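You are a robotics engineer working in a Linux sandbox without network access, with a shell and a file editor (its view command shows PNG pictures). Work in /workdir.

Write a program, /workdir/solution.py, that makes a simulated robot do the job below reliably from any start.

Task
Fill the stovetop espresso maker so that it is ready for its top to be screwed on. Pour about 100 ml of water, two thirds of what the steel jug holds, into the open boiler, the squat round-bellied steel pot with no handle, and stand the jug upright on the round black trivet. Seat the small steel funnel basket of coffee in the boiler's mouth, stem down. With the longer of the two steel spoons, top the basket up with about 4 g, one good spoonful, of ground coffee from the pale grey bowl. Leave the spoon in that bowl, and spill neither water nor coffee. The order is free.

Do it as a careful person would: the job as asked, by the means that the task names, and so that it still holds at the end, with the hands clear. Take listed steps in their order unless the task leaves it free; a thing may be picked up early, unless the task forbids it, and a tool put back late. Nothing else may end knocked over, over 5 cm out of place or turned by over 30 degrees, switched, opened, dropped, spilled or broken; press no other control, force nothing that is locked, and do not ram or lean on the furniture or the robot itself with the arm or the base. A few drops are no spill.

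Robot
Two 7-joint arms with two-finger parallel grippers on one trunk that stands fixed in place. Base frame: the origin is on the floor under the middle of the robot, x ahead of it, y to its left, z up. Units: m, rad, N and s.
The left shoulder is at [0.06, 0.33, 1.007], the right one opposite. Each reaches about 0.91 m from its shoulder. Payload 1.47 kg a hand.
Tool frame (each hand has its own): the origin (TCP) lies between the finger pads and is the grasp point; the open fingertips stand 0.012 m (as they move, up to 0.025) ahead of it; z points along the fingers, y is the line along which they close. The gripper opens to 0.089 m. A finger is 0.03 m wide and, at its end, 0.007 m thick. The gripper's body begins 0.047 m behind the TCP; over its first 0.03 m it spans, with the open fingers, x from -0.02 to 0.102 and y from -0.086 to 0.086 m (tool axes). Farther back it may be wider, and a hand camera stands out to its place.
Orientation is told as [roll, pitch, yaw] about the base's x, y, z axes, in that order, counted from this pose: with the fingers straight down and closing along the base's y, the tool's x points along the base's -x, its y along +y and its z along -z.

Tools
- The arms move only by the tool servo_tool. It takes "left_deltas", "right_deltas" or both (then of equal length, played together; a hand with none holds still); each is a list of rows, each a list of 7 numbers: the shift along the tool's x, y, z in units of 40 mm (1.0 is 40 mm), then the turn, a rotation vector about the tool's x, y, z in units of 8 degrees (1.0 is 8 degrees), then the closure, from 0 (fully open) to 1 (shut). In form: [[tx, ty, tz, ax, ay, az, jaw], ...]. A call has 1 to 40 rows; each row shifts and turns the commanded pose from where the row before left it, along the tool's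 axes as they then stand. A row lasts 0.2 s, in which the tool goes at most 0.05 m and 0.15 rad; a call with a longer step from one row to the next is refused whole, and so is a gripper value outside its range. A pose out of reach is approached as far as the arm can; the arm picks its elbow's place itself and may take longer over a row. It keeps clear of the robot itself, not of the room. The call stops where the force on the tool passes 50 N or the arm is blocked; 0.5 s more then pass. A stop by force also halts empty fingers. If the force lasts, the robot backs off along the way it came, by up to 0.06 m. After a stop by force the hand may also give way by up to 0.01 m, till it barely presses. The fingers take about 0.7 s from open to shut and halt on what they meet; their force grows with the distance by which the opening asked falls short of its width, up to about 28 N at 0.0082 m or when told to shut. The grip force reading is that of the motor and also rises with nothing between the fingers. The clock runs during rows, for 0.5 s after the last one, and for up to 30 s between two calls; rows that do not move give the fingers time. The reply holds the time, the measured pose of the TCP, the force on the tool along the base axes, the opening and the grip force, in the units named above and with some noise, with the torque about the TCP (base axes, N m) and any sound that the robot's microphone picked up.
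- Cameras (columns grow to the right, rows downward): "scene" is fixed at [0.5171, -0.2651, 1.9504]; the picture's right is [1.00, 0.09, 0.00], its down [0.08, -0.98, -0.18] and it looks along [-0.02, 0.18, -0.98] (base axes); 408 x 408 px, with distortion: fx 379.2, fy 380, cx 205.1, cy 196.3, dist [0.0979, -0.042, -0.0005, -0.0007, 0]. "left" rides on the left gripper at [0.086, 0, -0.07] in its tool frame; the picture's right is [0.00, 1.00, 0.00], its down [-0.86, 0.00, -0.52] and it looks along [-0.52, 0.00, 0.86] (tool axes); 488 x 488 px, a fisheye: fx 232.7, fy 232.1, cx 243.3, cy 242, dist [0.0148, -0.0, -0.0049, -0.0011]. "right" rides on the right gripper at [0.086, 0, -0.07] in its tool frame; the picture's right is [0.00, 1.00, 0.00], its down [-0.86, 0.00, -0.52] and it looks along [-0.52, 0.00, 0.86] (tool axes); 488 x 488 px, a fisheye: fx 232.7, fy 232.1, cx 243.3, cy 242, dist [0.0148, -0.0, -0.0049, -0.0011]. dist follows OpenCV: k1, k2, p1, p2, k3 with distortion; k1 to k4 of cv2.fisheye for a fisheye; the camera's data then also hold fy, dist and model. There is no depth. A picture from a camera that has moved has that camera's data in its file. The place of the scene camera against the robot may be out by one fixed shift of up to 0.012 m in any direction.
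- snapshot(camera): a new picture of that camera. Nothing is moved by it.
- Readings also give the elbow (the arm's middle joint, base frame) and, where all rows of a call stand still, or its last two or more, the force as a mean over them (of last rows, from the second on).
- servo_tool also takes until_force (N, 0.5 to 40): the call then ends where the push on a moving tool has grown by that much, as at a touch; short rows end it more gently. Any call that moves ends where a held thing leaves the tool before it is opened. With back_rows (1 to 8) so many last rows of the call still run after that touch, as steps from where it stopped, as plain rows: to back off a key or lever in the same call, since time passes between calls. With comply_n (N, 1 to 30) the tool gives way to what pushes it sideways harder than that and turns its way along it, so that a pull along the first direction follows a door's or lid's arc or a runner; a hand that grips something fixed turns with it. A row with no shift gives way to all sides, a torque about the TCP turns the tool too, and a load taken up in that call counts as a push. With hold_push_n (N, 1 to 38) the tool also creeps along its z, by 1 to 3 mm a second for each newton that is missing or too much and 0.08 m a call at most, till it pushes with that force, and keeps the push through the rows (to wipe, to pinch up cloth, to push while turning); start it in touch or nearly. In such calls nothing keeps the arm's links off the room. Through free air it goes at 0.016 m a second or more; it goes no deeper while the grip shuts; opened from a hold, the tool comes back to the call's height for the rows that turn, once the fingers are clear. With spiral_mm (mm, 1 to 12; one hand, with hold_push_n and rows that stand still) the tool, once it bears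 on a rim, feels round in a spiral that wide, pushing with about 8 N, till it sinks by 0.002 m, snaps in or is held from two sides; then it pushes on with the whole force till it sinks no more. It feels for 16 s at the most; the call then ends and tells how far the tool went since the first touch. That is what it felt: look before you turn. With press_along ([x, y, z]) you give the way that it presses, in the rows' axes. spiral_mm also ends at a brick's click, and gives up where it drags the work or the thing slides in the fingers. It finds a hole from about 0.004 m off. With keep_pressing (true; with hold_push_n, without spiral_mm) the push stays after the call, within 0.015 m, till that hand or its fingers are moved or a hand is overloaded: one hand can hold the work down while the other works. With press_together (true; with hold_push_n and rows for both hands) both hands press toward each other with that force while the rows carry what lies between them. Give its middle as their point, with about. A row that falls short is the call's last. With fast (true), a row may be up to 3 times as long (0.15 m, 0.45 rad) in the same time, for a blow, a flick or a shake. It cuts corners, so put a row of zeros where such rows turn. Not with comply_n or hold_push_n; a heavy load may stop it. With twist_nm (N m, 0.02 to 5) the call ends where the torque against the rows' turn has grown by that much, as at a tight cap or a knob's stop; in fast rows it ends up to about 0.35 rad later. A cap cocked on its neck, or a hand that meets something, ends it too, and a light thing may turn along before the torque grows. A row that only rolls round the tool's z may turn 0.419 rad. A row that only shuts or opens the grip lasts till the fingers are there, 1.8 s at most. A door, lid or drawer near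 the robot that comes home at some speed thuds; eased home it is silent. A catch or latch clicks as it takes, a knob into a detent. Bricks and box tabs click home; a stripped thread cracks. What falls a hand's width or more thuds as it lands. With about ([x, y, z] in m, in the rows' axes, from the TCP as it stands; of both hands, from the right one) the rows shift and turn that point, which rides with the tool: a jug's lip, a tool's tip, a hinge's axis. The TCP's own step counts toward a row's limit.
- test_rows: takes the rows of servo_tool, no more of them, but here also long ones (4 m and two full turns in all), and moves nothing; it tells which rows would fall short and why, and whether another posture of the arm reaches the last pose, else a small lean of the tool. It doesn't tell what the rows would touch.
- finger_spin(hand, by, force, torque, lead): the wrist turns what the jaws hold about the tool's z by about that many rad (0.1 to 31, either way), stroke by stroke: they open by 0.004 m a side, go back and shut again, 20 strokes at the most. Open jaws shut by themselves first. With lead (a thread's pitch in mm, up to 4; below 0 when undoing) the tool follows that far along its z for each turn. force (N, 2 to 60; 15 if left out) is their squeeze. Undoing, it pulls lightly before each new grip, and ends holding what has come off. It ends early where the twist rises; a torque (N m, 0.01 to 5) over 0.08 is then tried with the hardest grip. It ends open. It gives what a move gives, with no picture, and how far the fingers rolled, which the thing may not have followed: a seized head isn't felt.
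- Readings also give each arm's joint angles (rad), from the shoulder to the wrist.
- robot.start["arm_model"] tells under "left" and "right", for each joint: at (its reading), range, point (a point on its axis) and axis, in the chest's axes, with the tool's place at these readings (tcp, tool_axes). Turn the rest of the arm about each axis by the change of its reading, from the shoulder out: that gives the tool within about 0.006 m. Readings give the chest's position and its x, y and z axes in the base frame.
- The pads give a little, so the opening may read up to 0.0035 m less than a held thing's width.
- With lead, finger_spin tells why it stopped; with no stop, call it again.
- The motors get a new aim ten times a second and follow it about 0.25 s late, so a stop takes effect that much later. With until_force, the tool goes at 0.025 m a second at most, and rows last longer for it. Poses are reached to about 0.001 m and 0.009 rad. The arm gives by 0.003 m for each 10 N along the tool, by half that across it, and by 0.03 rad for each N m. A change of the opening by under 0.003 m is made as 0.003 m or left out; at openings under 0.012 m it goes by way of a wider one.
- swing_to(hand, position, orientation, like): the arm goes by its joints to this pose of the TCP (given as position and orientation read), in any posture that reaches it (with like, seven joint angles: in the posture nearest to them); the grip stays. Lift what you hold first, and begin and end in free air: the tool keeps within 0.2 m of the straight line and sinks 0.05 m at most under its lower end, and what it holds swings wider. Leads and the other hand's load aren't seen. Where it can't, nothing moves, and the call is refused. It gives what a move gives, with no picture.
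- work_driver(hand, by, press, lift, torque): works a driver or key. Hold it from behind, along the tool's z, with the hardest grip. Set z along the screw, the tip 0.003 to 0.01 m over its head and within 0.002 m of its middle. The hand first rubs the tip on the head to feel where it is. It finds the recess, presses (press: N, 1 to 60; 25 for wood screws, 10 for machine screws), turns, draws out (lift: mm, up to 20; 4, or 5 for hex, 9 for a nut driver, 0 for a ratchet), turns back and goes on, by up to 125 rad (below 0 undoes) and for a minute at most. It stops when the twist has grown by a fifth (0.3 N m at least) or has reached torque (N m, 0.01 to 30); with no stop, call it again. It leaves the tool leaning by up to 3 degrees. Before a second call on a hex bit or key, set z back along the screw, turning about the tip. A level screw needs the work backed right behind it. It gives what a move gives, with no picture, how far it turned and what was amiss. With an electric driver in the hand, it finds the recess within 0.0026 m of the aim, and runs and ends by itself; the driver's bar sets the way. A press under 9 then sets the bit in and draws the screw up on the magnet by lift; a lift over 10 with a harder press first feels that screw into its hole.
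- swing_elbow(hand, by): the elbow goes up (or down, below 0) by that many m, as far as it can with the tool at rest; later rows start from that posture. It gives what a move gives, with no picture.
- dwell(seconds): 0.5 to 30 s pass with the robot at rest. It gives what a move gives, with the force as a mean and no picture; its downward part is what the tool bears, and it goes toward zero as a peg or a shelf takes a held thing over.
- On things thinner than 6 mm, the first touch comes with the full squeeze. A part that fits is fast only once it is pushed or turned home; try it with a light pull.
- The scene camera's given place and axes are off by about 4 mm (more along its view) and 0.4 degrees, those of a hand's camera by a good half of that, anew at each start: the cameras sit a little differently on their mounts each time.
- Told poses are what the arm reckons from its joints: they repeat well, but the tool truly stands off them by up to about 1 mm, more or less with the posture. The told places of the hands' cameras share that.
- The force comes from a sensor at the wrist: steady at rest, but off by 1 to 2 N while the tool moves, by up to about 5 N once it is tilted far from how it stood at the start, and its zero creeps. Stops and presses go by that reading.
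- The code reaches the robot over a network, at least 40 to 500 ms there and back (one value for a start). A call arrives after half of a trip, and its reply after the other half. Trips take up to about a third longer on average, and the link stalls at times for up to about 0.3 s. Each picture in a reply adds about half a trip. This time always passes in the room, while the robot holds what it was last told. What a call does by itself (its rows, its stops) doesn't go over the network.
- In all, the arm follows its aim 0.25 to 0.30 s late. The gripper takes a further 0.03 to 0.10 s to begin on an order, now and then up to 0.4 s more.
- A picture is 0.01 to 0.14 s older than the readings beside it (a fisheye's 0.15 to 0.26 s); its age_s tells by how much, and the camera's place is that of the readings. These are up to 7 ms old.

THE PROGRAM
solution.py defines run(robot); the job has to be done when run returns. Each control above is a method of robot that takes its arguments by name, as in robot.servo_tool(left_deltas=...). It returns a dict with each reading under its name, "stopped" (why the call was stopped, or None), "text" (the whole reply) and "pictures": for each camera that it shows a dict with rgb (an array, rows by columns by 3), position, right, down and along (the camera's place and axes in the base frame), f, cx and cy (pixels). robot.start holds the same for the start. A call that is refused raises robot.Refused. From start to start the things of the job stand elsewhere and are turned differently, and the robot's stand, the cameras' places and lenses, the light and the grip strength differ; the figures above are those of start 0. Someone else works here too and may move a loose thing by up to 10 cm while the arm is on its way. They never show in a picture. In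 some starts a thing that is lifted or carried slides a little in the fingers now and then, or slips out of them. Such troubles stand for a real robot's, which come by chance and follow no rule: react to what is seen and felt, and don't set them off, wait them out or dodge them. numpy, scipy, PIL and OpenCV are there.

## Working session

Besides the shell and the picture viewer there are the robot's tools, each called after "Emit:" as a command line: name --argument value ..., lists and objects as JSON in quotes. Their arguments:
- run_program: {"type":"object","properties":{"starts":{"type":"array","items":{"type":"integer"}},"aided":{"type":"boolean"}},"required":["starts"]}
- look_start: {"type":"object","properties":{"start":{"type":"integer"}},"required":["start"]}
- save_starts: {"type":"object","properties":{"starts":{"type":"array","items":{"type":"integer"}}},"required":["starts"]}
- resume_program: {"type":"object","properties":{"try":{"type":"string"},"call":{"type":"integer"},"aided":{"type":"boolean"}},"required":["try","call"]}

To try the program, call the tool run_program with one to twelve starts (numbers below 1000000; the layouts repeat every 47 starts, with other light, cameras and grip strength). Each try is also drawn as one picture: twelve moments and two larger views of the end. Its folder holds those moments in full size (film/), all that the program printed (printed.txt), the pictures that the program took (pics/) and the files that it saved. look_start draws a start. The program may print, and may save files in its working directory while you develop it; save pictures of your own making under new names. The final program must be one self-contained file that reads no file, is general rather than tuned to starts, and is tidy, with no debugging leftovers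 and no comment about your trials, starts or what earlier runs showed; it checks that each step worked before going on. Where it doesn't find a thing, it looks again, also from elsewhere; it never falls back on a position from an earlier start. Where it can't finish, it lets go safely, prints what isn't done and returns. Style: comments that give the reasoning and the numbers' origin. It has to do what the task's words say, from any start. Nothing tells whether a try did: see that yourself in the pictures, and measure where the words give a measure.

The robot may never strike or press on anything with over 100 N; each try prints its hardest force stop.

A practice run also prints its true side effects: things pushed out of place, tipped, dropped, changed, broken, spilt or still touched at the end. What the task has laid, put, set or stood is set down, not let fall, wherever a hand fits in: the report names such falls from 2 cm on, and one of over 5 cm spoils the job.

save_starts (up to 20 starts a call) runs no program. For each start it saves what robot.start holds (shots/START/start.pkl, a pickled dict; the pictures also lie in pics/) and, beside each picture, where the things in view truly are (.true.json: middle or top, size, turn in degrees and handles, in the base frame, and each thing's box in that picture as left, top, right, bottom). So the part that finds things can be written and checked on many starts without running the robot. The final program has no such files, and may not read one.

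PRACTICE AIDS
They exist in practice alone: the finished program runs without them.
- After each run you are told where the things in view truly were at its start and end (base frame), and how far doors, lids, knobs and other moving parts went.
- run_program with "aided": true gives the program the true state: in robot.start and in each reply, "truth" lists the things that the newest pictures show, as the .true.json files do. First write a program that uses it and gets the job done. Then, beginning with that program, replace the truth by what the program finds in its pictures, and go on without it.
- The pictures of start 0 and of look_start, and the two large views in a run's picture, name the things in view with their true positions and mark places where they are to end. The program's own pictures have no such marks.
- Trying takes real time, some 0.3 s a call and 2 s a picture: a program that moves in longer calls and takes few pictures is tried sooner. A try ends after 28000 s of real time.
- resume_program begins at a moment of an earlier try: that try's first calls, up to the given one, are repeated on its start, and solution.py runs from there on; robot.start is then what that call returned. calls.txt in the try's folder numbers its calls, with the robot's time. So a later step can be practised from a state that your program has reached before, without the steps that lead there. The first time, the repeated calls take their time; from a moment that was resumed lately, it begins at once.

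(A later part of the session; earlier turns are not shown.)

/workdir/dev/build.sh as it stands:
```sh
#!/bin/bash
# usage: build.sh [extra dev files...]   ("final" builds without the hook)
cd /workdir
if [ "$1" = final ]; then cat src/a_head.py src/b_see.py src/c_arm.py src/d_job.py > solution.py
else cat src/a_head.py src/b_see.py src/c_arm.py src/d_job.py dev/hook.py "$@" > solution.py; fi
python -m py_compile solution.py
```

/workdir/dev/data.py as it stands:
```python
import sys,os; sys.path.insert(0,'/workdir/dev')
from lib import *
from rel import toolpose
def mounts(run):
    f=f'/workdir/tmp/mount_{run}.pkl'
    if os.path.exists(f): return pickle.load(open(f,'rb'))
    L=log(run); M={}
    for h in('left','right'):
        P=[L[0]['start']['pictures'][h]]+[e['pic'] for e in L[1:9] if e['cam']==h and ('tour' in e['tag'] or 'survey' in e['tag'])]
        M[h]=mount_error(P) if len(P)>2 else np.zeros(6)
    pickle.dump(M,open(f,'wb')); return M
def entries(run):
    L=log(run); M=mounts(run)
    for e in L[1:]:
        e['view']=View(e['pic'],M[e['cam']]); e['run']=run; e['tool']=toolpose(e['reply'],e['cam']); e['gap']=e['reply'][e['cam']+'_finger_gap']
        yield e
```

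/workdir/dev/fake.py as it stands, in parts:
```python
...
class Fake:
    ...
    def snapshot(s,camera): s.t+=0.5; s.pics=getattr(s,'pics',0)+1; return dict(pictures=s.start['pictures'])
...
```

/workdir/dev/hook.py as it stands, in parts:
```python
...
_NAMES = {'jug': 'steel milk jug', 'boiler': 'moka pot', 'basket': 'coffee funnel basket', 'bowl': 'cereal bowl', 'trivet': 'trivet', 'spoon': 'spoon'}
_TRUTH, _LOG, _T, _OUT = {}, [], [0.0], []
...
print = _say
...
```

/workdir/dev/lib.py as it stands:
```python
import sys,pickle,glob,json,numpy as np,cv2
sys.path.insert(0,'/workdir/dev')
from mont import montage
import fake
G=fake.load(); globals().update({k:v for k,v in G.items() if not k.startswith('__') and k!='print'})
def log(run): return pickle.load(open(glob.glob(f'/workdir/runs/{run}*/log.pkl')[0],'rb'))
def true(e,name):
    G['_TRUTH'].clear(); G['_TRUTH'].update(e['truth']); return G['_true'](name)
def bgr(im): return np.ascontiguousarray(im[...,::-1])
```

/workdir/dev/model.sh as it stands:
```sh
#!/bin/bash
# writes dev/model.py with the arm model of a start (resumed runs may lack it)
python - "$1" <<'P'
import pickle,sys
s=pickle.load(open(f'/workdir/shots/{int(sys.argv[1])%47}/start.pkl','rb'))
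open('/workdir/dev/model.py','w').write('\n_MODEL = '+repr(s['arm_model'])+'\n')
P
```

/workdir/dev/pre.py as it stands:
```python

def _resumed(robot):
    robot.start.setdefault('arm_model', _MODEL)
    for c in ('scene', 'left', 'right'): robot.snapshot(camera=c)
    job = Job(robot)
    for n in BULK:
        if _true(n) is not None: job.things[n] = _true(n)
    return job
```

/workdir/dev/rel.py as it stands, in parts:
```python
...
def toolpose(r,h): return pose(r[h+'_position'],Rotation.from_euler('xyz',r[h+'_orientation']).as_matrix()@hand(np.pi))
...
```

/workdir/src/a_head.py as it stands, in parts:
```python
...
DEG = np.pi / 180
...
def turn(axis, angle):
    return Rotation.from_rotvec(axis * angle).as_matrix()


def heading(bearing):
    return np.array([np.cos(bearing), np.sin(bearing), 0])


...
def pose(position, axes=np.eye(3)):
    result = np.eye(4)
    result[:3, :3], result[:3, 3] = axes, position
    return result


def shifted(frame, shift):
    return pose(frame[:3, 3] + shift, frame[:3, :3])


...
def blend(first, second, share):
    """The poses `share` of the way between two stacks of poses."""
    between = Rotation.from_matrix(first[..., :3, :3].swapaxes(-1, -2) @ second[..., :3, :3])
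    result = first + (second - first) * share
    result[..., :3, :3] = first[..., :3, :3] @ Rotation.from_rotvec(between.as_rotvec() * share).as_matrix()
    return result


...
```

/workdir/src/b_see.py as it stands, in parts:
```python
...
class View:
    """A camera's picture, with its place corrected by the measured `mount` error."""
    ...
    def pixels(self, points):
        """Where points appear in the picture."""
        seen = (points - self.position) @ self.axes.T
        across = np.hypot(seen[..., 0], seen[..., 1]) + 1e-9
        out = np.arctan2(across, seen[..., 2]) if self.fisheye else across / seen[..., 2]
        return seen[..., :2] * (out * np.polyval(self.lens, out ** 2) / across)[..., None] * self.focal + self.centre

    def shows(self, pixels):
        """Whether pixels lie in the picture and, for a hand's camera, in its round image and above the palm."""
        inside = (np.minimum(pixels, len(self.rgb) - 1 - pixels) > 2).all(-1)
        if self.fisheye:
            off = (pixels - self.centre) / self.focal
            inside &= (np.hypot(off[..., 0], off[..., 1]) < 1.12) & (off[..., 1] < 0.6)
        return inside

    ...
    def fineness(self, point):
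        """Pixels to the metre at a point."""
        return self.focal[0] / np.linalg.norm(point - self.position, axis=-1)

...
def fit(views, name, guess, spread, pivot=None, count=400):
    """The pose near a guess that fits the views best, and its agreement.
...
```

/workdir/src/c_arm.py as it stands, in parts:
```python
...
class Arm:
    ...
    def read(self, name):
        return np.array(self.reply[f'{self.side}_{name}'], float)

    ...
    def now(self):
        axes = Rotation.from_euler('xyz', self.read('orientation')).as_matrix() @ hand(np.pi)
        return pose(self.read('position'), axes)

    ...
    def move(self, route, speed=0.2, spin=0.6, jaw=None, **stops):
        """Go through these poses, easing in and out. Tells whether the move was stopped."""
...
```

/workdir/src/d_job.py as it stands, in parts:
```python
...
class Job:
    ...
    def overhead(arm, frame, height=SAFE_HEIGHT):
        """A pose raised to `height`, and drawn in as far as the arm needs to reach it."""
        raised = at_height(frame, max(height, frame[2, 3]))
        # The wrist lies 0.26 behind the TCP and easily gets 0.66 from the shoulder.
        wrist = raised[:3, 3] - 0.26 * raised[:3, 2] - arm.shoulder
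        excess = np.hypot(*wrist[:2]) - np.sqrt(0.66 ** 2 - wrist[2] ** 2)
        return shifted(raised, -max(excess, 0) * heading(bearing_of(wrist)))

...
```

```bash
cd /workdir && for s in 18 29 13; do echo == $s; grep -v "^  find.*survey" runs/036_start$s/out.txt | cut -c1-150 | tail -n +33 | grep -v "inspect\|real)" | head -24; done
```

```text
== 18
   plan stand the jug: cost 0.31 q [ 0.7  0.2  0.3  2.1 -1.8  1.4  2.2] -> [ 0.3  0.4 -0.1  2.  -1.9  1.1  2.4]
  find 110 _run_module_as_main/stand_jug/deliver trivet NONE [0.32, 0.31, 0.15]
Setback: the trivet is not to be seen where it was.
   plan stand the jug: cost 0.27 q [ 0.3  0.2 -0.1  2.  -1.9  1.1  2.3] -> [ 0.3  0.4 -0.1  2.  -1.9  1.1  2.4]
  find 123 _run_module_as_main/stand_jug/deliver trivet NONE [0.33, 0.32, 0.16]
Setback: the trivet is not to be seen where it was.
   plan stand the jug: cost 0.27 q [ 0.3  0.2 -0.1  2.  -1.9  1.2  2.3] -> [ 0.3  0.4 -0.1  2.  -1.9  1.1  2.4]
  find 136 _run_module_as_main/stand_jug/deliver trivet NONE [0.32, 0.15]
Setback: the trivet is not to be seen where it was.
   plan put the jug back: cost 0.14 q [ 0.3  0.2 -0.1  2.  -1.8  1.1  2.2] -> [ 0.6  0.1  0.2  2.3 -1.6  1.4  2.4]
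press 2.81 0.0013
   plan hook the jug: cost 0.51 q [ 0.8 -0.2  0.2  2.3 -1.4  1.5  2.1] -> [ 0.7  0.1  0.2  2.4 -1.7  1.4  2.5]
  find 161 stand_jug/lift_jug/approach jug err -0.4,0.1 1.0d moved 1.3 [0.54, 0.46, 0.33]
  find 163 stand_jug/lift_jug/approach jug err 1.1,-0.5 1.5d moved 1.6 [0.55, 0.47, 0.26]
  find 165 stand_jug/lift_jug/approach jug err 2.3,-2.7 -0.5d moved 2.5 [0.47, 0.4, 0.36]
   plan stand the jug: cost 0.31 q [ 0.6  0.   0.2  2.3 -1.6  1.4  2.4] -> [ 0.3  0.4 -0.1  2.  -1.9  1.1  2.4]
  find 174 _run_module_as_main/stand_jug/deliver trivet NONE [0.32, 0.15]
Setback: the trivet is not to be seen where it was.
   plan put the jug back: cost 0.14 q [ 0.3  0.2 -0.1  2.  -1.9  1.1  2.2] -> [ 0.6  0.1  0.2  2.3 -1.6  1.4  2.4]
press 5.08 0.001
   plan hook the jug: cost 0.50 q [ 0.8 -0.1  0.2  2.2 -1.4  1.5  2.1] -> [ 0.7  0.2  0.1  2.3 -1.6  1.4  2.5]
  find 199 stand_jug/lift_jug/approach jug err 0.3,0.0 -0.0d moved 1.2 [0.55, 0.47, 0.37]
  find 201 stand_jug/lift_jug/approach jug err 1.1,-0.8 1.1d moved 1.1 [0.56, 0.48, 0.25]
  find 203 stand_jug/lift_jug/approach jug err 1.6,-0.7 -1.3d moved 0.5 [0.49, 0.41, 0.4]
== 29
   plan stand the jug: cost 0.31 q [ 1.1  0.2  0.2  2.1 -1.5  1.6  2.2] -> [ 0.6  0.4 -0.2  1.9 -1.4  1.5  2.3]
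  find 110 _run_module_as_main/stand_jug/deliver trivet NONE [0.28, 0.26]
Setback: the trivet is not to be seen where it was.
   plan stand the jug: cost 0.29 q [ 0.7  0.3 -0.3  1.9 -1.5  1.5  2.2] -> [ 0.7  0.5 -0.3  1.9 -1.4  1.5  2.3]
  find 123 _run_module_as_main/stand_jug/deliver trivet NONE [0.27]
Setback: the trivet is not to be seen where it was.
   plan stand the jug: cost 0.29 q [ 0.7  0.3 -0.3  1.9 -1.5  1.6  2.2] -> [ 0.7  0.5 -0.3  1.9 -1.4  1.5  2.3]
  find 136 _run_module_as_main/stand_jug/deliver trivet NONE [0.26, 0.13]
Setback: the trivet is not to be seen where it was.
   plan put the jug back: cost 0.15 q [ 0.7  0.3 -0.3  1.8 -1.5  1.6  2.1] -> [ 1.1  0.3  0.   2.1 -1.1  2.   2.5]
press 2.91 0.001
   plan hook the jug: cost 0.48 q [ 1.3  0.1  0.1  2.  -1.1  2.1  2.2] -> [ 1.2  0.2  0.   2.3 -1.1  1.8  2.5]
  find 161 stand_jug/lift_jug/approach jug err -1.0,1.1 1.1d moved 2.1 [0.6, 0.52, 0.29]
  find 163 stand_jug/lift_jug/approach jug err -1.6,0.9 1.0d moved 0.6 [0.6, 0.52, 0.32]
  find 165 stand_jug/lift_jug/approach jug err -1.7,0.0 -0.0d moved 0.9 [0.61, 0.53, 0.4]
   plan stand the jug: cost 0.32 q [ 1.   0.1  0.2  2.3 -1.2  1.9  2.4] -> [ 0.6  0.3 -0.2  2.1 -1.5  1.3  2.4]
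  find 174 _run_module_as_main/stand_jug/deliver trivet NONE [0.3, 0.28]
Setback: the trivet is not to be seen where it was.
   plan put the jug back: cost 0.14 q [ 0.6  0.1 -0.2  2.  -1.6  1.5  2.1] -> [ 1.   0.1  0.2  2.3 -1.2  1.8  2.5]
press 4.8 0.004
   plan hook the jug: cost 0.47 q [ 1.3  0.1  0.   1.9 -1.1  2.1  2.2] -> [ 1.2  0.3 -0.   2.2 -1.   1.8  2.5]
  find 199 stand_jug/lift_jug/approach jug err -1.7,2.7 1.5d moved 3.4 [0.59, 0.51, 0.25]
  find 201 stand_jug/lift_jug/approach jug err -1.2,1.9 1.4d moved 0.9 [0.6, 0.52, 0.33]
  find 203 stand_jug/lift_jug/approach jug err -1.7,1.2 0.1d moved 0.8 [0.63, 0.55, 0.36]
== 13
   plan stand the jug: cost 0.31 q [ 1.1  0.1  0.2  2.1 -1.5  1.7  2.2] -> [ 0.6  0.4 -0.2  1.9 -1.3  1.5  2.3]
  find 110 _run_module_as_main/stand_jug/deliver trivet NONE [0.35, 0.28]
Setback: the trivet is not to be seen where it was.
Setback: the trivet cannot be found.
Setback: the trivet cannot be found.
   plan put the jug back: cost 0.15 q [ 0.7  0.3 -0.3  1.9 -1.4  1.7  2.1] -> [ 1.1  0.1  0.1  2.3 -1.1  1.8  2.5]
press 2.7 -0.0004
   plan hook the jug: cost 0.49 q [ 1.3 -0.   0.1  2.1 -1.1  2.1  2.2] -> [ 1.1  0.1  0.1  2.3 -1.1  1.8  2.6]
  find 177 stand_jug/lift_jug/approach jug err 0.6,-0.2 0.4d moved 0.6 [0.58, 0.5, 0.3]
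  find 179 stand_jug/lift_jug/approach jug err 0.7,0.0 1.8d moved 0.3 [0.61, 0.53, 0.25]
  find 181 stand_jug/lift_jug/approach jug err 0.4,-0.2 0.6d moved 0.3 [0.6, 0.52, 0.38]
   plan stand the jug: cost 0.33 q [ 1.1  0.   0.1  2.3 -1.1  1.9  2.4] -> [ 0.6  0.4 -0.3  1.9 -1.3  1.5  2.3]
  find 190 _run_module_as_main/stand_jug/deliver trivet NONE [0.33, 0.27]
Setback: the trivet is not to be seen where it was.
   plan put the jug back: cost 0.15 q [ 0.7  0.3 -0.3  1.8 -1.4  1.7  2.1] -> [ 1.1  0.1  0.1  2.3 -1.1  1.8  2.5]
press 3.74 0.0007
   plan hook the jug: cost 0.49 q [ 1.2 -0.   0.1  2.1 -1.1  2.1  2.2] -> [ 1.1  0.1  0.1  2.3 -1.1  1.8  2.6]
  find 215 stand_jug/lift_jug/approach jug err 0.5,-0.9 0.4d moved 0.7 [0.58, 0.5, 0.27]
  find 217 stand_jug/lift_jug/approach jug err 0.5,-1.0 1.1d moved 0.2 [0.62, 0.54, 0.27]
  find 219 stand_jug/lift_jug/approach jug err 0.1,-1.0 0.1d moved 0.4 [0.59, 0.51, 0.39]
   plan stand the jug: cost 0.33 q [ 1.1  0.   0.1  2.3 -1.1  1.9  2.4] -> [ 0.6  0.4 -0.3  1.9 -1.3  1.5  2.3]
  find 228 _run_module_as_main/stand_jug/deliver trivet NONE [0.35, 0.28]
Setback: the trivet is not to be seen where it was.
   plan put the jug back: cost 0.15 q [ 0.7  0.3 -0.3  1.8 -1.4  1.7  2.1] -> [ 1.1  0.1  0.1  2.3 -1.1  1.8  2.5]
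```

```bash
cd /workdir && for s in 0 7 21 22 2; do echo == $s; grep -E "Setback|NONE|stopped|heap|seat |seated|left |kept|Not done" runs/036_start$s/out.txt | cut -c1-130 | head -30; done
```

```text
== 0
kept 79 weighed 74 poured 72
kept 53 weighed 93 poured 95
   plan seat the basket: cost 0.07 q [ 0.6  0.1  0.1  1.8 -0.   1.2  1.1] -> [ 0.4  0.3 -0.1  1.6  0.   1.3  1. ]
   [139 t=234.9] stopped: stopped in row 10 (left hand): the held thing left the tool; the commanded pose is now the measured one
Setback: the left hand was stopped: stopped in row 10 (left hand): the held thing left the tool; the commanded pose is now the mea
  find 154 recover/survey/tour basket NONE []
  find 168 recover/survey/tour basket NONE []
  find 182 recover/survey/tour basket NONE [0.13]
Setback: the basket cannot be found.
  find 196 recover/survey/tour basket NONE []
  find 210 recover/survey/tour basket NONE []
  find 224 recover/survey/tour basket NONE []
Setback: the basket cannot be found.
  find 238 recover/survey/tour basket NONE []
  find 252 recover/survey/tour basket NONE []
  find 266 recover/survey/tour basket NONE []
Setback: the basket cannot be found.
  find 280 recover/survey/tour basket NONE []
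  find 294 recover/survey/tour basket NONE []
  find 308 recover/survey/tour basket NONE []
Setback: the basket cannot be found.
Not done: seat the basket; top up the coffee; leave the spoon in the bowl.
== 7
kept 77 weighed 87 poured 80
kept 54 weighed 92 poured 94
  find 110 _run_module_as_main/stand_jug/deliver trivet NONE [0.29, 0.23]
Setback: the trivet is not to be seen where it was.
  find 123 _run_module_as_main/stand_jug/deliver trivet NONE [0.36, 0.3, 0.19]
Setback: the trivet is not to be seen where it was.
   plan seat the basket: cost 0.11 q [-0.  -0.   0.   2.   0.   1.2 -0.5] -> [ 0.4  0.4  0.4  1.4 -0.1  1.3 -0.6]
seat True 0.0017
seated 0.72 [-0.0006  0.0003 -0.001 ] 0.2
  inspect 222 scoop/heap/inspect spoon (0.37) change 2.3mm 4.2d gap 0.007 err [-3.3 -1.4  0.1] tilt 4.1/3
heap 1.0
  inspect 227 tip_in/heap/inspect spoon (0.40) change 0.9mm 1.1d gap 0.007 err [-0.7 -2.  -0.8] tilt 7.1/7
heap 0.97
  inspect 232 tip_in/heap/inspect spoon (0.37) change 1.0mm 0.7d gap 0.007 err [-0.9 -2.2 -1.3] tilt 1.1/3
heap 0.0
left 0.38 [-0.0001 -0.0067 -0.003 ]
== 21
kept 80 weighed 58 poured 64
kept 43 weighed 117 poured 112
   plan seat the basket: cost 0.67 q [ 0.6 -0.2  0.   2.2  0.   1.2  0.5] -> [ 0.6  0.6  0.1  1.1 -0.   1.4  1.2]
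seat True 0.0014
seated 0.73 [ 0.0014 -0.0003 -0.001 ] 0.2
   [163 t=333.3] stopped: stopped in row 7 (right hand): the held thing left the tool; the commanded pose is now the measured one
Setback: the right hand was stopped: stopped in row 7 (right hand): the held thing left the tool; the commanded pose is now the me
  find 179 recover/survey/tour spoon NONE [0.22, 0.17, 0.17]
  find 193 recover/survey/tour spoon NONE [0.36, 0.22, 0.15]
  find 207 recover/survey/tour spoon NONE [0.36, 0.22, 0.17]
Setback: the spoon cannot be found.
  find 221 recover/survey/tour spoon NONE [0.22, 0.16, 0.15]
  find 235 recover/survey/tour spoon NONE [0.34, 0.21, 0.15]
  find 249 recover/survey/tour spoon NONE [0.35, 0.21, 0.17]
Setback: the spoon cannot be found.
  find 263 recover/survey/tour spoon NONE [0.23, 0.21, 0.19]
  find 277 recover/survey/tour spoon NONE [0.36, 0.22, 0.16]
  find 291 recover/survey/tour spoon NONE [0.36, 0.22, 0.17]
Setback: the spoon cannot be found.
  find 305 recover/survey/tour spoon NONE [0.33, 0.23, 0.17]
  find 319 recover/survey/tour spoon NONE [0.2, 0.16, 0.15]
  find 333 recover/survey/tour spoon NONE [0.35, 0.2, 0.18]
Setback: the spoon cannot be found.
Not done: top up the coffee; leave the spoon in the bowl.
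== 22
kept 81 weighed 88 poured 79
kept 56 weighed 94 poured 94
  find 110 _run_module_as_main/stand_jug/deliver trivet NONE [0.3, 0.27, 0.16]
Setback: the trivet is not to be seen where it was.
  find 123 _run_module_as_main/stand_jug/deliver trivet NONE [0.3, 0.23]
Setback: the trivet is not to be seen where it was.
  find 136 _run_module_as_main/stand_jug/deliver trivet NONE [0.31, 0.2]
Setback: the trivet is not to be seen where it was.
  find 174 _run_module_as_main/stand_jug/deliver trivet NONE [0.36, 0.34]
Setback: the trivet is not to be seen where it was.
   plan seat the basket: cost 0.09 q [0.5 0.  0.1 1.9 0.  1.2 1.6] -> [ 0.5  0.5  0.1  1.3 -0.   1.3  1.4]
seat True -0.0002
seated 0.73 [-0.0003  0.0008 -0.    ] 0.6
  inspect 270 scoop/heap/inspect spoon (0.36) change 6.3mm 7.1d gap 0.0076 err [-1.8  0.9 -3.9] tilt 7.0/3
heap 0.94
  inspect 275 tip_in/heap/inspect spoon (0.39) change 0.6mm 1.7d gap 0.0076 err [-5.7  0.5  0.7] tilt 0.7/7
heap 0.95
  inspect 280 tip_in/heap/inspect spoon (0.39) change 3.4mm 1.6d gap 0.0072 err [-6.   1.2  0.9] tilt 1.7/6
heap 0.0
left 0.41 [ 0.0003 -0.0027 -0.0003]
== 2
kept 83 weighed 74 poured 71
kept 52 weighed 100 poured 99
   plan seat the basket: cost 0.11 q [-0.2 -0.1  0.   2.  -0.   1.2  1.1] -> [ 0.3 -0.1  0.5  2.1  0.1  1.2  0.7]
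seat True 0.0001
seated 0.71 [ 0.0005 -0.0006 -0.0002] 0.2
  inspect 172 scoop/heap/inspect spoon (0.37) change 20.9mm 17.5d gap 0.0068 err [-0.  -2.3 -4.7] tilt 16.4/4
heap 0.7
  inspect 177 tip_in/heap/inspect spoon (0.46) change 1.9mm 2.6d gap 0.0068 err [ 4.   0.6 -7.7] tilt 28.1/25
heap 0.7
  inspect 182 tip_in/heap/inspect spoon (0.39) change 3.1mm 1.3d gap 0.0068 err [ 1.2 -0.2 -5.1] tilt 2.8/2
heap 0.0
left 0.42 [-0.0037 -0.0002  0.0012]
```

```bash
cd /workdir && grep -B12 -A3 "139 t=" runs/036_start0/out.txt | cut -c1-170; sed -n 128,142p runs/036_start0/calls.txt | cut -c1-220; cat runs/036_start0/printed.txt | tail -5; ls runs/036_start0; echo; grep -B12 -A1 "163 t=" runs/036_start21/out.txt | cut -c1-170; sed -n 152,166p runs/036_start21/calls.txt | cut -c1-220
```

```text
  find 110 _run_module_as_main/stand_jug/deliver trivet err 2.5,-4.5 moved 6.3 [0.45, 0.45, 0.22]
  inspect 112 _run_module_as_main/stand_jug/inspect jug (0.56) change 0.2mm 1.1d gap 0.0824 err [ 0.9  0.5 -2. ] tilt 1.1/1
press 2.63 0.001
  find 123 _run_module_as_main/stand_jug jug err -1.1,-0.3 -0.5d moved 2.3 [0.63, 0.55, 0.21]
[123 t=211] stand_jug (41s real)
   plan take the basket: cost 0.16 q [ 0.7  0.2 -0.   1.4  0.   1.6  1. ] -> [ 0.7  0.2 -0.   1.8  0.   1.1  1. ]
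   plan take the basket: cost 0.16 q [ 0.7  0.2 -0.   1.4  0.   1.6  1. ] -> [ 0.7  0.2 -0.   1.8  0.   1.1  1. ]
  find 126 seat_basket/lift_basket/approach basket err -1.5,-2.4 moved 1.0 [0.76, 0.68]
  find 128 seat_basket/lift_basket/approach basket err -1.6,-1.8 moved 0.6 [0.77, 0.69]
  find 130 seat_basket/lift_basket/approach basket err -2.9,-1.9 moved 1.3 [0.74, 0.66]
  inspect 137 seat_basket/deliver/inspect basket (0.64) change 2.5mm 0.3d gap 0.0668 err [-1.2  0.3 -1.7] tilt 0.3/0
   plan seat the basket: cost 0.07 q [ 0.6  0.1  0.1  1.8 -0.   1.2  1.1] -> [ 0.4  0.3 -0.1  1.6  0.   1.3  1. ]
   [139 t=234.9] stopped: stopped in row 10 (left hand): the held thing left the tool; the commanded pose is now the measured one
Setback: the left hand was stopped: stopped in row 10 (left hand): the held thing left the tool; the commanded pose is now the measured one.
  find 154 recover/survey/tour bowl err 1.8,-2.1 [0.72, 0.64, 0.18]
  find 154 recover/survey/tour basket NONE []
128 218.8 s snapshot
129 220.4 s servo_tool
130 220.5 s snapshot
131 222.6 s servo_tool
132 223.7 s servo_tool
133 225.1 s servo_tool
134 226.4 s servo_tool
135 227.9 s servo_tool
136 229.2 s servo_tool
137 229.3 s snapshot
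138 232.1 s servo_tool
139 234.9 s servo_tool
140 236.3 s servo_tool
141 237.9 s servo_tool
142 241.9 s swing_to
calls.txt
film
film.png
log.pkl
out.txt
pics
printed.txt
solution.py

  inspect 140 seat_basket/deliver/inspect basket (0.71) change 0.2mm 0.4d gap 0.0652 err [ 0.4  0.8 -0.2] tilt 0.5/0
  find 140 seat_basket/deliver/inspect boiler err -0.5,-0.6 moved 0.8 [0.64, 0.56, 0.4]
  inspect 142 _run_module_as_main/seat_basket/inspect basket (0.71) change 0.2mm 0.0d gap 0.0652 err [ 0.   0.4 -0.7] tilt 0.1/0
seat True 0.0014
seated 0.73 [ 0.0014 -0.0003 -0.001 ] 0.2
[147 t=300] seat_basket (54s real)
   plan move the spoon: cost 2.51 q [ 0.6  0.3 -0.   1.3 -0.1  1.4 -1.3] -> [ 0.6  0.9 -0.   0.9 -0.1  1.2 -1.2]
   plan take the spoon: cost 1.25 q [ 0.3  0.3 -0.   1.3 -0.   1.4 -1.4] -> [ 0.3  0.9 -0.   0.9 -0.   1.2 -1.4]
  find 151 move_spoon/lift_spoon/approach spoon err 0.9,0.9 0.6d moved 1.1 [0.58, 0.5, 0.33]
  find 153 move_spoon/lift_spoon/approach spoon err 0.3,1.1 0.5d moved 0.6 [0.6, 0.52, 0.31]
  find 155 move_spoon/lift_spoon/approach spoon err 0.3,2.6 0.6d moved 1.6 [0.51, 0.33, 0.3]
[162 t=331] lift_spoon (40s real)
   [163 t=333.3] stopped: stopped in row 7 (right hand): the held thing left the tool; the commanded pose is now the measured one
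Setback: the right hand was stopped: stopped in row 7 (right hand): the held thing left the tool; the commanded pose is now the measured one.
152 313.2 s servo_tool
153 313.7 s snapshot
154 316.6 s servo_tool
155 317.1 s snapshot
156 320.4 s servo_tool
157 323.2 s servo_tool
158 324.3 s servo_tool
159 325.7 s servo_tool
160 327.2 s servo_tool
161 328.5 s servo_tool
162 330.9 s servo_tool
163 333.3 s servo_tool
164 335.1 s servo_tool
165 337.4 s servo_tool
166 339.7 s swing_to
```

View /workdir/runs/036_start0/film.png

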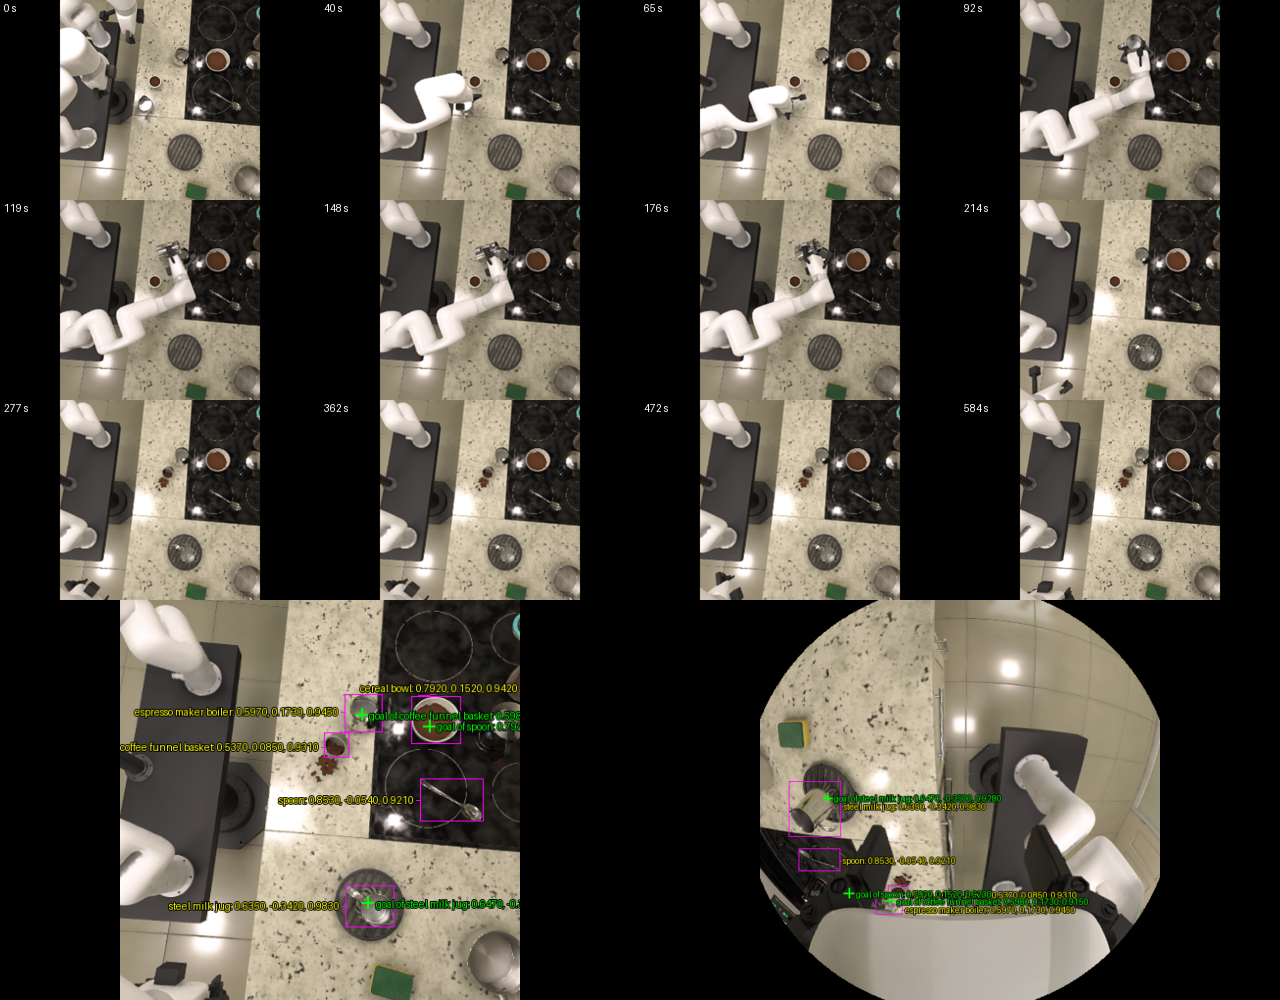

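```bash
cd /workdir && cat dev/rel.py; python dev/rel.py 036_start0 036_start21 036_start2 036_start7 036_start22 2>&1 | cut -c1-150 | awk 'NR<=70'
```

```text
import sys; sys.path.insert(0,'/workdir/dev')
from lib import *
def toolpose(r,h): return pose(r[h+'_position'],Rotation.from_euler('xyz',r[h+'_orientation']).as_matrix()@hand(np.pi))
if __name__=='__main__':
  for run in sys.argv[1:]:
    L=log(run); last={}
    for e in L[1:]:
        r=e['reply']; h=e['cam']; g=r[h+'_finger_gap']
        for name,(lo,hi) in HELD_GAP.items():
            t=e['truth'].get(G['_NAMES'][name])
            if t and lo<g<hi and G['_NAMES'][name] in e['fresh']:
                rel=np.linalg.solve(toolpose(r,h),[*t['centre'],1])[:3]*1000
                if np.linalg.norm(rel)<70 and (name not in last or abs(rel-last[name]).max()>2):
                    last[name]=rel; print(run,e['n'],e['tag'][-20:],r['time'],name,rel.round(0),'tilt',t['tilt'],'gap',g)
036_start0 44 pour/deliver/inspect 85.8 jug [ -4. -20.   2.] tilt 1 gap 0.0832
036_start0 48 pour/deliver/inspect 96.4 jug [ -9. -20.   2.] tilt 48 gap 0.0828
036_start0 106 _jug/deliver/inspect 183.4 jug [-12. -20.   2.] tilt 8 gap 0.0824
Traceback (most recent call last):
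  File "/workdir/dev/rel.py", line 8, in <module>
    r=e['reply']; h=e['cam']; g=r[h+'_finger_gap']
                                ~^^^^^^^^^^^^^^^^^
KeyError: 'scene_finger_gap'
```

```bash
cd /workdir && sed -i "s/        r=e\['reply'\]; h=e\['cam'\]; g=/        if e['cam']=='scene': continue\n        r=e['reply']; h=e['cam']; g=/" dev/rel.py && sed -i "s/    for e in L\[1:\]:\n        e\['view'\]/XX/" dev/data.py && python - <<'E'
p='/workdir/dev/data.py'; s=open(p).read()
s=s.replace("e['view']=View(e['pic'],M[e['cam']]); e['run']=run; e['tool']=toolpose(e['reply'],e['cam']); e['gap']=e['reply'][e['cam']+'_finger_gap']",
"e['view']=View(e['pic'],M.get(e['cam'])); e['run']=run\n        if e['cam']!='scene': e['tool']=toolpose(e['reply'],e['cam']); e['gap']=e['reply'][e['cam']+'_finger_gap']")
open(p,'w').write(s)
E
python dev/rel.py 036_start0 036_start21 036_start2 036_start7 036_start22 036_start29 2>&1 | cut -c5-150 | awk 'NR<=80'
```

```text
start0 44 pour/deliver/inspect 85.8 jug [ -4. -20.   2.] tilt 1 gap 0.0832
start0 48 pour/deliver/inspect 96.4 jug [ -9. -20.   2.] tilt 48 gap 0.0828
start0 106 _jug/deliver/inspect 183.4 jug [-12. -20.   2.] tilt 8 gap 0.0824
start0 137 sket/deliver/inspect 229.2 basket [ 2.  0. 29.] tilt 0 gap 0.0668
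start21 44 pour/deliver/inspect 103.2 jug [ -6. -20.   2.] tilt 1 gap 0.0832
start21 109 _jug/deliver/inspect 231.5 jug [-10. -20.   3.] tilt 8 gap 0.0824
start21 137 sket/deliver/inspect 279.8 basket [ 1.  0. 30.] tilt 0 gap 0.0652
start2 44 pour/deliver/inspect 103.2 jug [ -6. -20.   2.] tilt 1 gap 0.0832
start2 109 _jug/deliver/inspect 231.5 jug [-10. -20.   3.] tilt 8 gap 0.0824
start2 137 sket/deliver/inspect 279.8 basket [ 1.  0. 30.] tilt 0 gap 0.0652
start7 44 pour/deliver/inspect 90.8 jug [-5. 20.  2.] tilt 1 gap 0.0832
start7 168 sket/deliver/inspect 295.4 basket [ 2.  0. 29.] tilt 0 gap 0.0672
start7 216 coop/deliver/inspect 384.8 spoon [-13.  -0.  15.] tilt 3 gap 0.007
start22 44 pour/deliver/inspect 90.9 jug [-5. 19.  2.] tilt 1 gap 0.0832
start22 68 our/tilt_jug/inspect 134.9 jug [-3. 20.  2.] tilt 75 gap 0.0832
start22 122 _jug/deliver/inspect 231.7 jug [-4. 18.  2.] tilt 8 gap 0.0832
start22 239 sket/deliver/inspect 487.9 basket [ 2.  0. 30.] tilt 0 gap 0.0668
start22 264 coop/deliver/inspect 527.7 spoon [-10.  -0.  18.] tilt 1 gap 0.0076
start29 44 pour/deliver/inspect 92.3 jug [-22.  22.   4.] tilt 3 gap 0.0843
start29 122 _jug/deliver/inspect 228.2 jug [-20.  21.   3.] tilt 3 gap 0.0812
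start29 170 _jug/deliver/inspect 336.2 jug [-6. 21.  2.] tilt 1 gap 0.0833
start29 173 _jug/deliver/inspect 343.0 jug [-10.  21.   1.] tilt 8 gap 0.0829
start29 208 _jug/deliver/inspect 424.7 jug [-5. 21.  3.] tilt 1 gap 0.0833
start29 211 _jug/deliver/inspect 431.6 jug [-10.  22.   3.] tilt 9 gap 0.0829
```

```bash
cd /workdir && sed -i "s#def log(run): .*#def log(run): return pickle.load(open((glob.glob(f'/workdir/runs/{run}/log.pkl') or glob.glob(f'/workdir/runs/{run}*/log.pkl'))[0],'rb'))#" dev/lib.py && dev/model.sh 0 && cat > dev/r10.py <<'E'
_LOUD=True
def _run(robot):
    job=_resumed(robot); arm=job.left
    def rel():
        robot.snapshot(camera='left'); t=_TRUTH[_NAMES['basket']]
        print(_T[0], arm.now[:3,3].round(3), 'rel', (np.linalg.solve(arm.now,[*t['centre'],1])[:3]*1000).round(0), 'tilt', t['tilt'], 'gap', arm.gap, arm.read('finger_force'), arm.read('contact_force'))
    arm.jaw=1.0; rel()
    d=np.array([0.597-0.461,0.173-0.003,0]); d/=np.linalg.norm(d)
    for i in range(9):
        if arm.move([shifted(arm.now,0.02*d)],speed=0.12): print('STOP')
        rel()
        if arm.gap<0.05: break
E
dev/build.sh dev/model.py dev/pre.py dev/r10.py
```

```text
(no output)
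```

Emit:
resume_program --try "036_start0" --call 138 --aided true

```text
start 0: the program ran to its end; ended at 241 s after 22 calls; force stops 0; side effects: spilled 8 ml or g; something was spilt; picture: runs/037_start0/film.png
truly, at the start (base frame, m): steel milk jug middle [0.426, -0.146, 0.965], turned -81.0 degrees; espresso maker boiler middle [0.597, 0.173, 0.945], turned -92.0 degrees; trivet top [0.647, -0.35, 0.928], turned -114.0 degrees; coffee funnel basket middle [0.461, 0.003, 0.941], turned -103.0 degrees; moka pot top [0.598, 0.173, 0.915], turned -92.0 degrees; spoon middle [0.853, -0.054, 0.921], turned -31.0 degrees; cereal bowl middle [0.792, 0.152, 0.942], turned 68.0 degrees; oven temperature dial middle [0.375, 0.03, 0.802], turned to 0.0 degrees (shut 0.0, open 260.0)
truly, at the end (base frame, m): steel milk jug middle [0.635, -0.342, 0.983], turned 150.0 degrees; espresso maker boiler middle [0.597, 0.173, 0.945], turned -92.0 degrees; trivet top [0.647, -0.35, 0.928], turned -114.0 degrees; coffee funnel basket middle [0.49, 0.035, 0.941], turned 21.0 degrees; moka pot top [0.598, 0.173, 0.915], turned -92.0 degrees; spoon middle [0.853, -0.054, 0.921], turned -31.0 degrees; cereal bowl middle [0.792, 0.152, 0.942], turned 68.0 degrees; oven temperature dial middle [0.375, 0.03, 0.802], turned to 0.0 degrees (shut 0.0, open 260.0); espresso maker lid middle [0.96, 0.122, 1.029], turned to -0.0 degrees (shut 0.0, open 108.0); espresso maker top middle [0.96, 0.121, 0.972], turned -90.0 degrees
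truly, parts that move: oven temperature dial turns from 0 (shut) to 260 (open) degrees: 0 at the start, 0 to 0 on the way, 0 at the end; oven mode dial turns from 0 (shut) to 270 (open) degrees: 0 at the start, 0 to 0 on the way, 0 at the end; espresso maker lid turns from 0 (shut) to 108 (open) degrees: -0 at the start, -0 to -0 on the way, -0 at the end; cloth cupboard drawer slides from 0 (shut) to 475 (open) mm: 0 at the start, 0 to 0 on the way, 0 at the end
0.0 [0.458 0.001 1.073] rel [ 3. -0. 29.] tilt 0 gap 0.0668 26.7 [ 0.1  0.2 -0.4]
233.4 [0.471 0.016 1.072] rel [ 3.  0. 30.] tilt 0 gap 0.0668 27.1 [0.  0.2 0. ]
234.3 [0.483 0.032 1.072] rel [ 3. -0. 29.] tilt 0 gap 0.0668 27.2 [ 0.   0.4 -0.4]
235.3 [0.496 0.047 1.072] rel [ 3.  0. 29.] tilt 0 gap 0.0668 27.3 [ 0.2  0.3 -0.3]
236.3 [0.509 0.063 1.073] rel [ 2.  0. 30.] tilt 0 gap 0.0668 27.5 [ 0.2  0.2 -0.4]
237.2 [0.521 0.079 1.072] rel [ 3. -0. 29.] tilt 0 gap 0.0668 27.7 [ 0.5  0.2 -0.4]
238.2 [0.534 0.094 1.072] rel [ 3. -1. 29.] tilt 0 gap 0.0668 27.4 [ 0.4 -0.1 -0.4]
239.1 [0.546 0.11  1.072] rel [ 3. -0. 29.] tilt 0 gap 0.0668 28.0 [ 0.2  0.2 -0.3]
240.3 [0.558 0.126 1.072] rel [ 3. -3. 55.] tilt 8 gap 0.0671 0.1 [ 0.3 -0.1 -0.2]
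   [21 t=241.1] stopped: stopped in row 1 (left hand): the held thing left the tool; the commanded pose is now the measured one
STOP
241.1 [0.562 0.129 1.072] rel [-101.   62.  132.] tilt 180 gap 0.0 23.0 [-0.2 -0.2  0.1]
```

```bash
cd /workdir && dev/model.sh 21 && cat > dev/r10.py <<'E'
_LOUD=True
def _run(robot):
    job=_resumed(robot); arm=job.right
    def rel():
        robot.snapshot(camera='right'); t=_TRUTH[_NAMES['spoon']]
        print(_T[0], arm.now[:3,3].round(3), 'rel', (np.linalg.solve(arm.now,[*t['centre'],1])[:3]*1000).round(0), 'tilt', t['tilt'], 'gap', arm.gap, arm.read('finger_force'))
    arm.jaw=1.0; rel(); print(arm.now[:3,2])
    goal=job.overhead(arm,arm.now); a=arm.now
    for i in range(1,11):
        if arm.move([blend(a,goal,i/10)],speed=0.12): print('STOP')
        rel()
        if arm.gap<0.002: break
E
dev/build.sh dev/model.py dev/pre.py dev/r10.py; python - <<'E'
import sys; sys.path.insert(0,'/workdir/dev')
from lib import *
L=log('036_start21')
ims=[]
for e in L[1:]:
    if 164<e['n']<194 and e['cam']!='scene':
        t=e['truth']['spoon']; v=View(e['pic']); p=v.pixels(np.array(t['centre'])).astype(int)
        if v.shows(p) and len(ims)<4 and v.fineness(np.array(t['centre']))>600:
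            im=cv2.getRectSubPix(e['pic']['rgb'],(180,180),(float(p[0]),float(p[1]))); ims.append(cv2.resize(im,None,fx=1.6,fy=1.6,interpolation=cv2.INTER_CUBIC)); print(e['n'],t)
L=log('036_start29')
sc=[e for e in L[1:] if e['cam']=='scene'][0]; v=View(sc['pic']); p=v.pixels(np.array([0.626,-0.346,0.928]))
im=cv2.resize(cv2.getRectSubPix(sc['pic']['rgb'],(120,120),(float(p[0]),float(p[1]))),(288,288),interpolation=cv2.INTER_CUBIC)
e=[e for e in L[1:] if e['n']==sc['n']-1][0]
cv2.imwrite('/workdir/tmp/a.png',bgr(np.hstack(ims[:2]+[im,cv2.resize(e['pic']['rgb'],(288,288),interpolation=cv2.INTER_AREA)])))
E
```

```text
177 {'name': 'spoon', 'centre': [0.632, -0.085, 0.919], 'size': [0.189, 0.039, 0.018], 'yaw': -93.0, 'tilt': 173, 'foot_top_z': [0.906, 0.933], 'handles': [[0.634, -0.059, 0.92]]}
179 {'name': 'spoon', 'centre': [0.632, -0.085, 0.919], 'size': [0.189, 0.039, 0.018], 'yaw': -93.0, 'tilt': 173, 'foot_top_z': [0.906, 0.933], 'handles': [[0.634, -0.059, 0.92]]}
189 {'name': 'spoon', 'centre': [0.632, -0.085, 0.919], 'size': [0.189, 0.039, 0.018], 'yaw': -93.0, 'tilt': 173, 'foot_top_z': [0.906, 0.933], 'handles': [[0.634, -0.059, 0.92]]}
191 {'name': 'spoon', 'centre': [0.632, -0.085, 0.919], 'size': [0.189, 0.039, 0.018], 'yaw': -93.0, 'tilt': 173, 'foot_top_z': [0.906, 0.933], 'handles': [[0.634, -0.059, 0.92]]}
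```

Emit:
resume_program --try "036_start21" --call 162 --aided true

```text
start 21: the program ran to its end; ended at 343 s after 14 calls; force stops 0; side effects: coffee spoon was dropped, not set down; picture: runs/038_start21/film.png
truly, at the start (base frame, m): steel milk jug middle [0.51, -0.231, 0.965], turned 18.0 degrees; espresso maker boiler middle [0.553, -0.071, 0.944], turned 28.0 degrees; trivet top [0.709, -0.382, 0.928], turned 101.0 degrees; coffee funnel basket middle [0.402, 0.103, 0.941], turned -141.0 degrees; moka pot top [0.553, -0.071, 0.914], turned 28.0 degrees; spoon middle [0.767, -0.123, 0.921], turned -83.0 degrees; cereal bowl middle [0.804, 0.067, 0.942], turned -73.0 degrees
truly, at the end (base frame, m): steel milk jug middle [0.698, -0.365, 0.983], turned 119.0 degrees; espresso maker boiler middle [0.553, -0.071, 0.944], turned 28.0 degrees; trivet top [0.709, -0.382, 0.928], turned 101.0 degrees; coffee funnel basket middle [0.553, -0.072, 0.948], turned -103.0 degrees; moka pot top [0.553, -0.071, 0.914], turned 28.0 degrees; spoon middle [0.665, -0.09, 0.922], turned -90.0 degrees; cereal bowl middle [0.804, 0.067, 0.942], turned -73.0 degrees; trivet middle [0.709, -0.382, 0.919], turned 101.0 degrees; espresso maker lid middle [0.96, 0.072, 1.029], turned to -0.0 degrees (shut 0.0, open 108.0); espresso maker top middle [0.96, 0.071, 0.972], turned -90.0 degrees; oven temperature dial middle [0.375, -0.02, 0.802], turned to 0.0 degrees (shut 0.0, open 260.0)
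truly, parts that move: oven mode dial turns from 0 (shut) to 270 (open) degrees: 0 at the start, 0 to 0 on the way, 0 at the end; cloth cupboard drawer slides from 0 (shut) to 475 (open) mm: 0 at the start, 0 to 0 on the way, 0 at the end; espresso maker lid turns from 0 (shut) to 108 (open) degrees: -0 at the start, -0 to -0 on the way, -0 at the end; front right ring knob turns from 0 (shut) to 285 (open) degrees: 0 at the start, 0 to 0 on the way, 0 at the end; oven temperature dial turns from 0 (shut) to 260 (open) degrees: 0 at the start, 0 to 0 on the way, 0 at the end
0.0 [ 0.704 -0.134  0.971] rel [-7. -0. 20.] tilt 3 gap 0.0088 28.5
[ 0.1988  0.0267 -0.9797]
334.9 [ 0.697 -0.136  0.987] rel [-8. -1. 22.] tilt 3 gap 0.0088 28.2
336.9 [ 0.688 -0.14   1.003] rel [-8. -0. 21.] tilt 3 gap 0.0088 27.7
338.9 [ 0.682 -0.142  1.019] rel [-8. -1. 21.] tilt 3 gap 0.0088 28.1
340.8 [ 0.673 -0.144  1.034] rel [ 56. -26. 113.] tilt 157 gap 0.008 1.4
   [13 t=342.4] stopped: stopped in row 1 (right hand): the held thing left the tool; the commanded pose is now the measured one
STOP
342.4 [ 0.671 -0.145  1.039] rel [ 55. -23. 115.] tilt 177 gap 0.0 20.5
```

View /workdir/tmp/a.png

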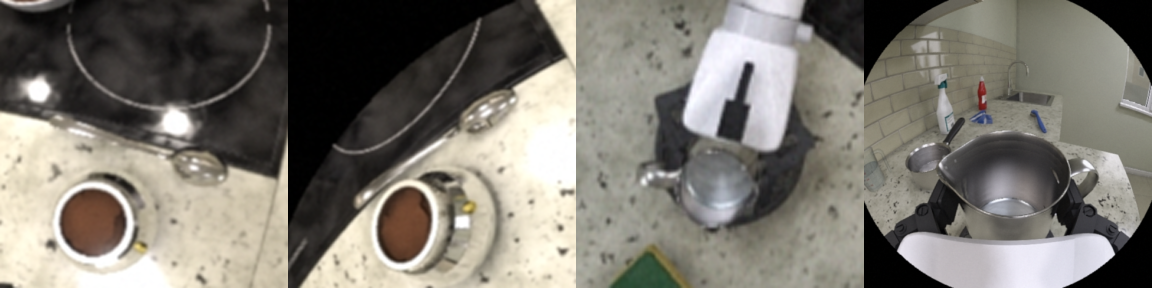

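```bash
cd /workdir && cat > tmp/t3.py <<'E'
import sys; sys.path.insert(0,'/workdir/dev')
from data import *
E=[e for e in entries('036_start21') if 164<e['n']<208 and e['cam']!='scene']
c=np.array([0.632,-0.085,0.919]); yaw=-93*DEG
p=np.r_[(c+0.065*heading(yaw))[:2],0.913]
V=sorted([e['view'] for e in E if e['view'].shows(e['view'].pixels(p))],key=lambda v:-v.fineness(p))[:6]
for name,ax in (('down',turn(Z,yaw)@turn(X,np.pi)@turn(Y,-3*DEG)),('up',turn(Z,yaw))):
    g=pose(p,ax)
    for k in range(3):
        g,s=fit(V,'spoon',g,(0.003,0.003,0.004,5*DEG,4*DEG,3*DEG),count=800)
    print(name,round(s,2),g[:3,3].round(4),'x axis',g[:3,0].round(3),'z',g[:3,2].round(3))
for z in (0.911,0.914,0.918,0.926):
  for name,ax in (('down',turn(Z,yaw)@turn(X,np.pi)@turn(Y,-3*DEG)),('up',turn(Z,yaw))):
    g,s=fit(V[:4],'spoon',pose((*p[:2],z),ax),(0.003,0.003,0,0,0,3*DEG)); print(z,name,round(s,2))
E
python tmp/t3.py
```

```text
down 0.45 [ 0.6291 -0.1484  0.9108] x axis [-0.068 -0.997 -0.022] z [-0.021  0.023 -1.   ]
up 0.43 [ 0.6288 -0.1488  0.9109] x axis [-0.071 -0.988 -0.139] z [ 0.016 -0.141  0.99 ]
0.911 down 0.45
0.911 up 0.43
0.914 down 0.44
0.914 up 0.43
0.918 down 0.41
0.918 up 0.42
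0.926 down 0.32
0.926 up 0.36
```

```bash
cd /workdir && dev/model.sh 0 && cat > dev/r10.py <<'E'
_LOUD=True
def _run(robot):
    job=_resumed(robot); arm=job.left
    def rel(always=False):
        f=float(arm.read('finger_force'))
        if always or f<22:
            robot.snapshot(camera='left'); t=_TRUTH[_NAMES['basket']]
            print(_T[0], arm.now[:3,3].round(3), 'rel', (np.linalg.solve(arm.now,[*t['centre'],1])[:3]*1000).round(0), 'tilt', t['tilt'], 'gap', arm.gap, f)
    arm.jaw=1.0; rel(True)
    arm.move([shifted(arm.now,0.007*Z)],speed=0.05)
    d=arm.now[:3,1]*np.sign(arm.now[1,1]); print(d)
    for i in range(36):
        if arm.move([shifted(arm.now,0.01*d*(1 if i<12 else -1))],speed=0.06): print('STOP')
        rel(i%6==5)
        if arm.gap<0.05: break
E
dev/build.sh dev/model.py dev/pre.py dev/r10.py
```

```text
(no output)
```

Emit:
resume_program --try "036_start0" --call 137 --aided true

```text
start 0: the program ran to its end; ended at 262 s after 47 calls; force stops 0; side effects: moka basket is still touched; picture: runs/039_start0/film.png
truly, at the start (base frame, m): steel milk jug middle [0.426, -0.146, 0.965], turned -81.0 degrees; espresso maker boiler middle [0.597, 0.173, 0.945], turned -92.0 degrees; trivet top [0.647, -0.35, 0.928], turned -114.0 degrees; coffee funnel basket middle [0.461, 0.003, 0.941], turned -103.0 degrees; moka pot top [0.598, 0.173, 0.915], turned -92.0 degrees; spoon middle [0.853, -0.054, 0.921], turned -31.0 degrees; cereal bowl middle [0.792, 0.152, 0.942], turned 68.0 degrees; oven temperature dial middle [0.375, 0.03, 0.802], turned to 0.0 degrees (shut 0.0, open 260.0)
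truly, at the end (base frame, m): steel milk jug middle [0.635, -0.342, 0.983], turned 150.0 degrees; espresso maker boiler middle [0.597, 0.173, 0.945], turned -92.0 degrees; trivet top [0.647, -0.35, 0.928], turned -114.0 degrees; coffee funnel basket middle [0.503, -0.11, 0.948], turned -103.0 degrees; moka pot top [0.598, 0.173, 0.915], turned -92.0 degrees; spoon middle [0.853, -0.054, 0.921], turned -31.0 degrees; cereal bowl middle [0.792, 0.152, 0.942], turned 68.0 degrees; oven temperature dial middle [0.375, 0.03, 0.802], turned to 0.0 degrees (shut 0.0, open 260.0); trivet middle [0.647, -0.35, 0.919], turned -114.0 degrees; cloth cupboard drawer middle [0.589, -0.481, 0.779], slid to 0.0 (shut 0.0, open 0.475)
truly, parts that move: oven temperature dial turns from 0 (shut) to 260 (open) degrees: 0 at the start, 0 to 0 on the way, 0 at the end; oven mode dial turns from 0 (shut) to 270 (open) degrees: 0 at the start, 0 to 0 on the way, 0 at the end; espresso maker lid turns from 0 (shut) to 108 (open) degrees: -0 at the start, -0 to -0 on the way, -0 at the end; cloth cupboard drawer slides from 0 (shut) to 475 (open) mm: 0 at the start, 0 to 0 on the way, 0 at the end
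0.0 [0.459 0.001 0.97 ] rel [ 2.  0. 29.] tilt 0 gap 0.0668 27.8
[-0.3584  0.9336 -0.002 ]
235.7 [0.436 0.057 0.977] rel [ 3. -0. 29.] tilt 0 gap 0.0668 27.3
241.1 [0.415 0.114 0.977] rel [ 3.  1. 29.] tilt 0 gap 0.0668 27.8
246.2 [0.437 0.057 0.977] rel [ 3. -0. 29.] tilt 0 gap 0.0668 27.1
251.5 [0.458 0.001 0.977] rel [ 2. -0. 29.] tilt 0 gap 0.0668 27.2
256.7 [ 0.479 -0.055  0.978] rel [ 3.  0. 29.] tilt 0 gap 0.0668 27.7
261.8 [ 0.501 -0.111  0.978] rel [ 2. -0. 30.] tilt 0 gap 0.0668 27.2
```

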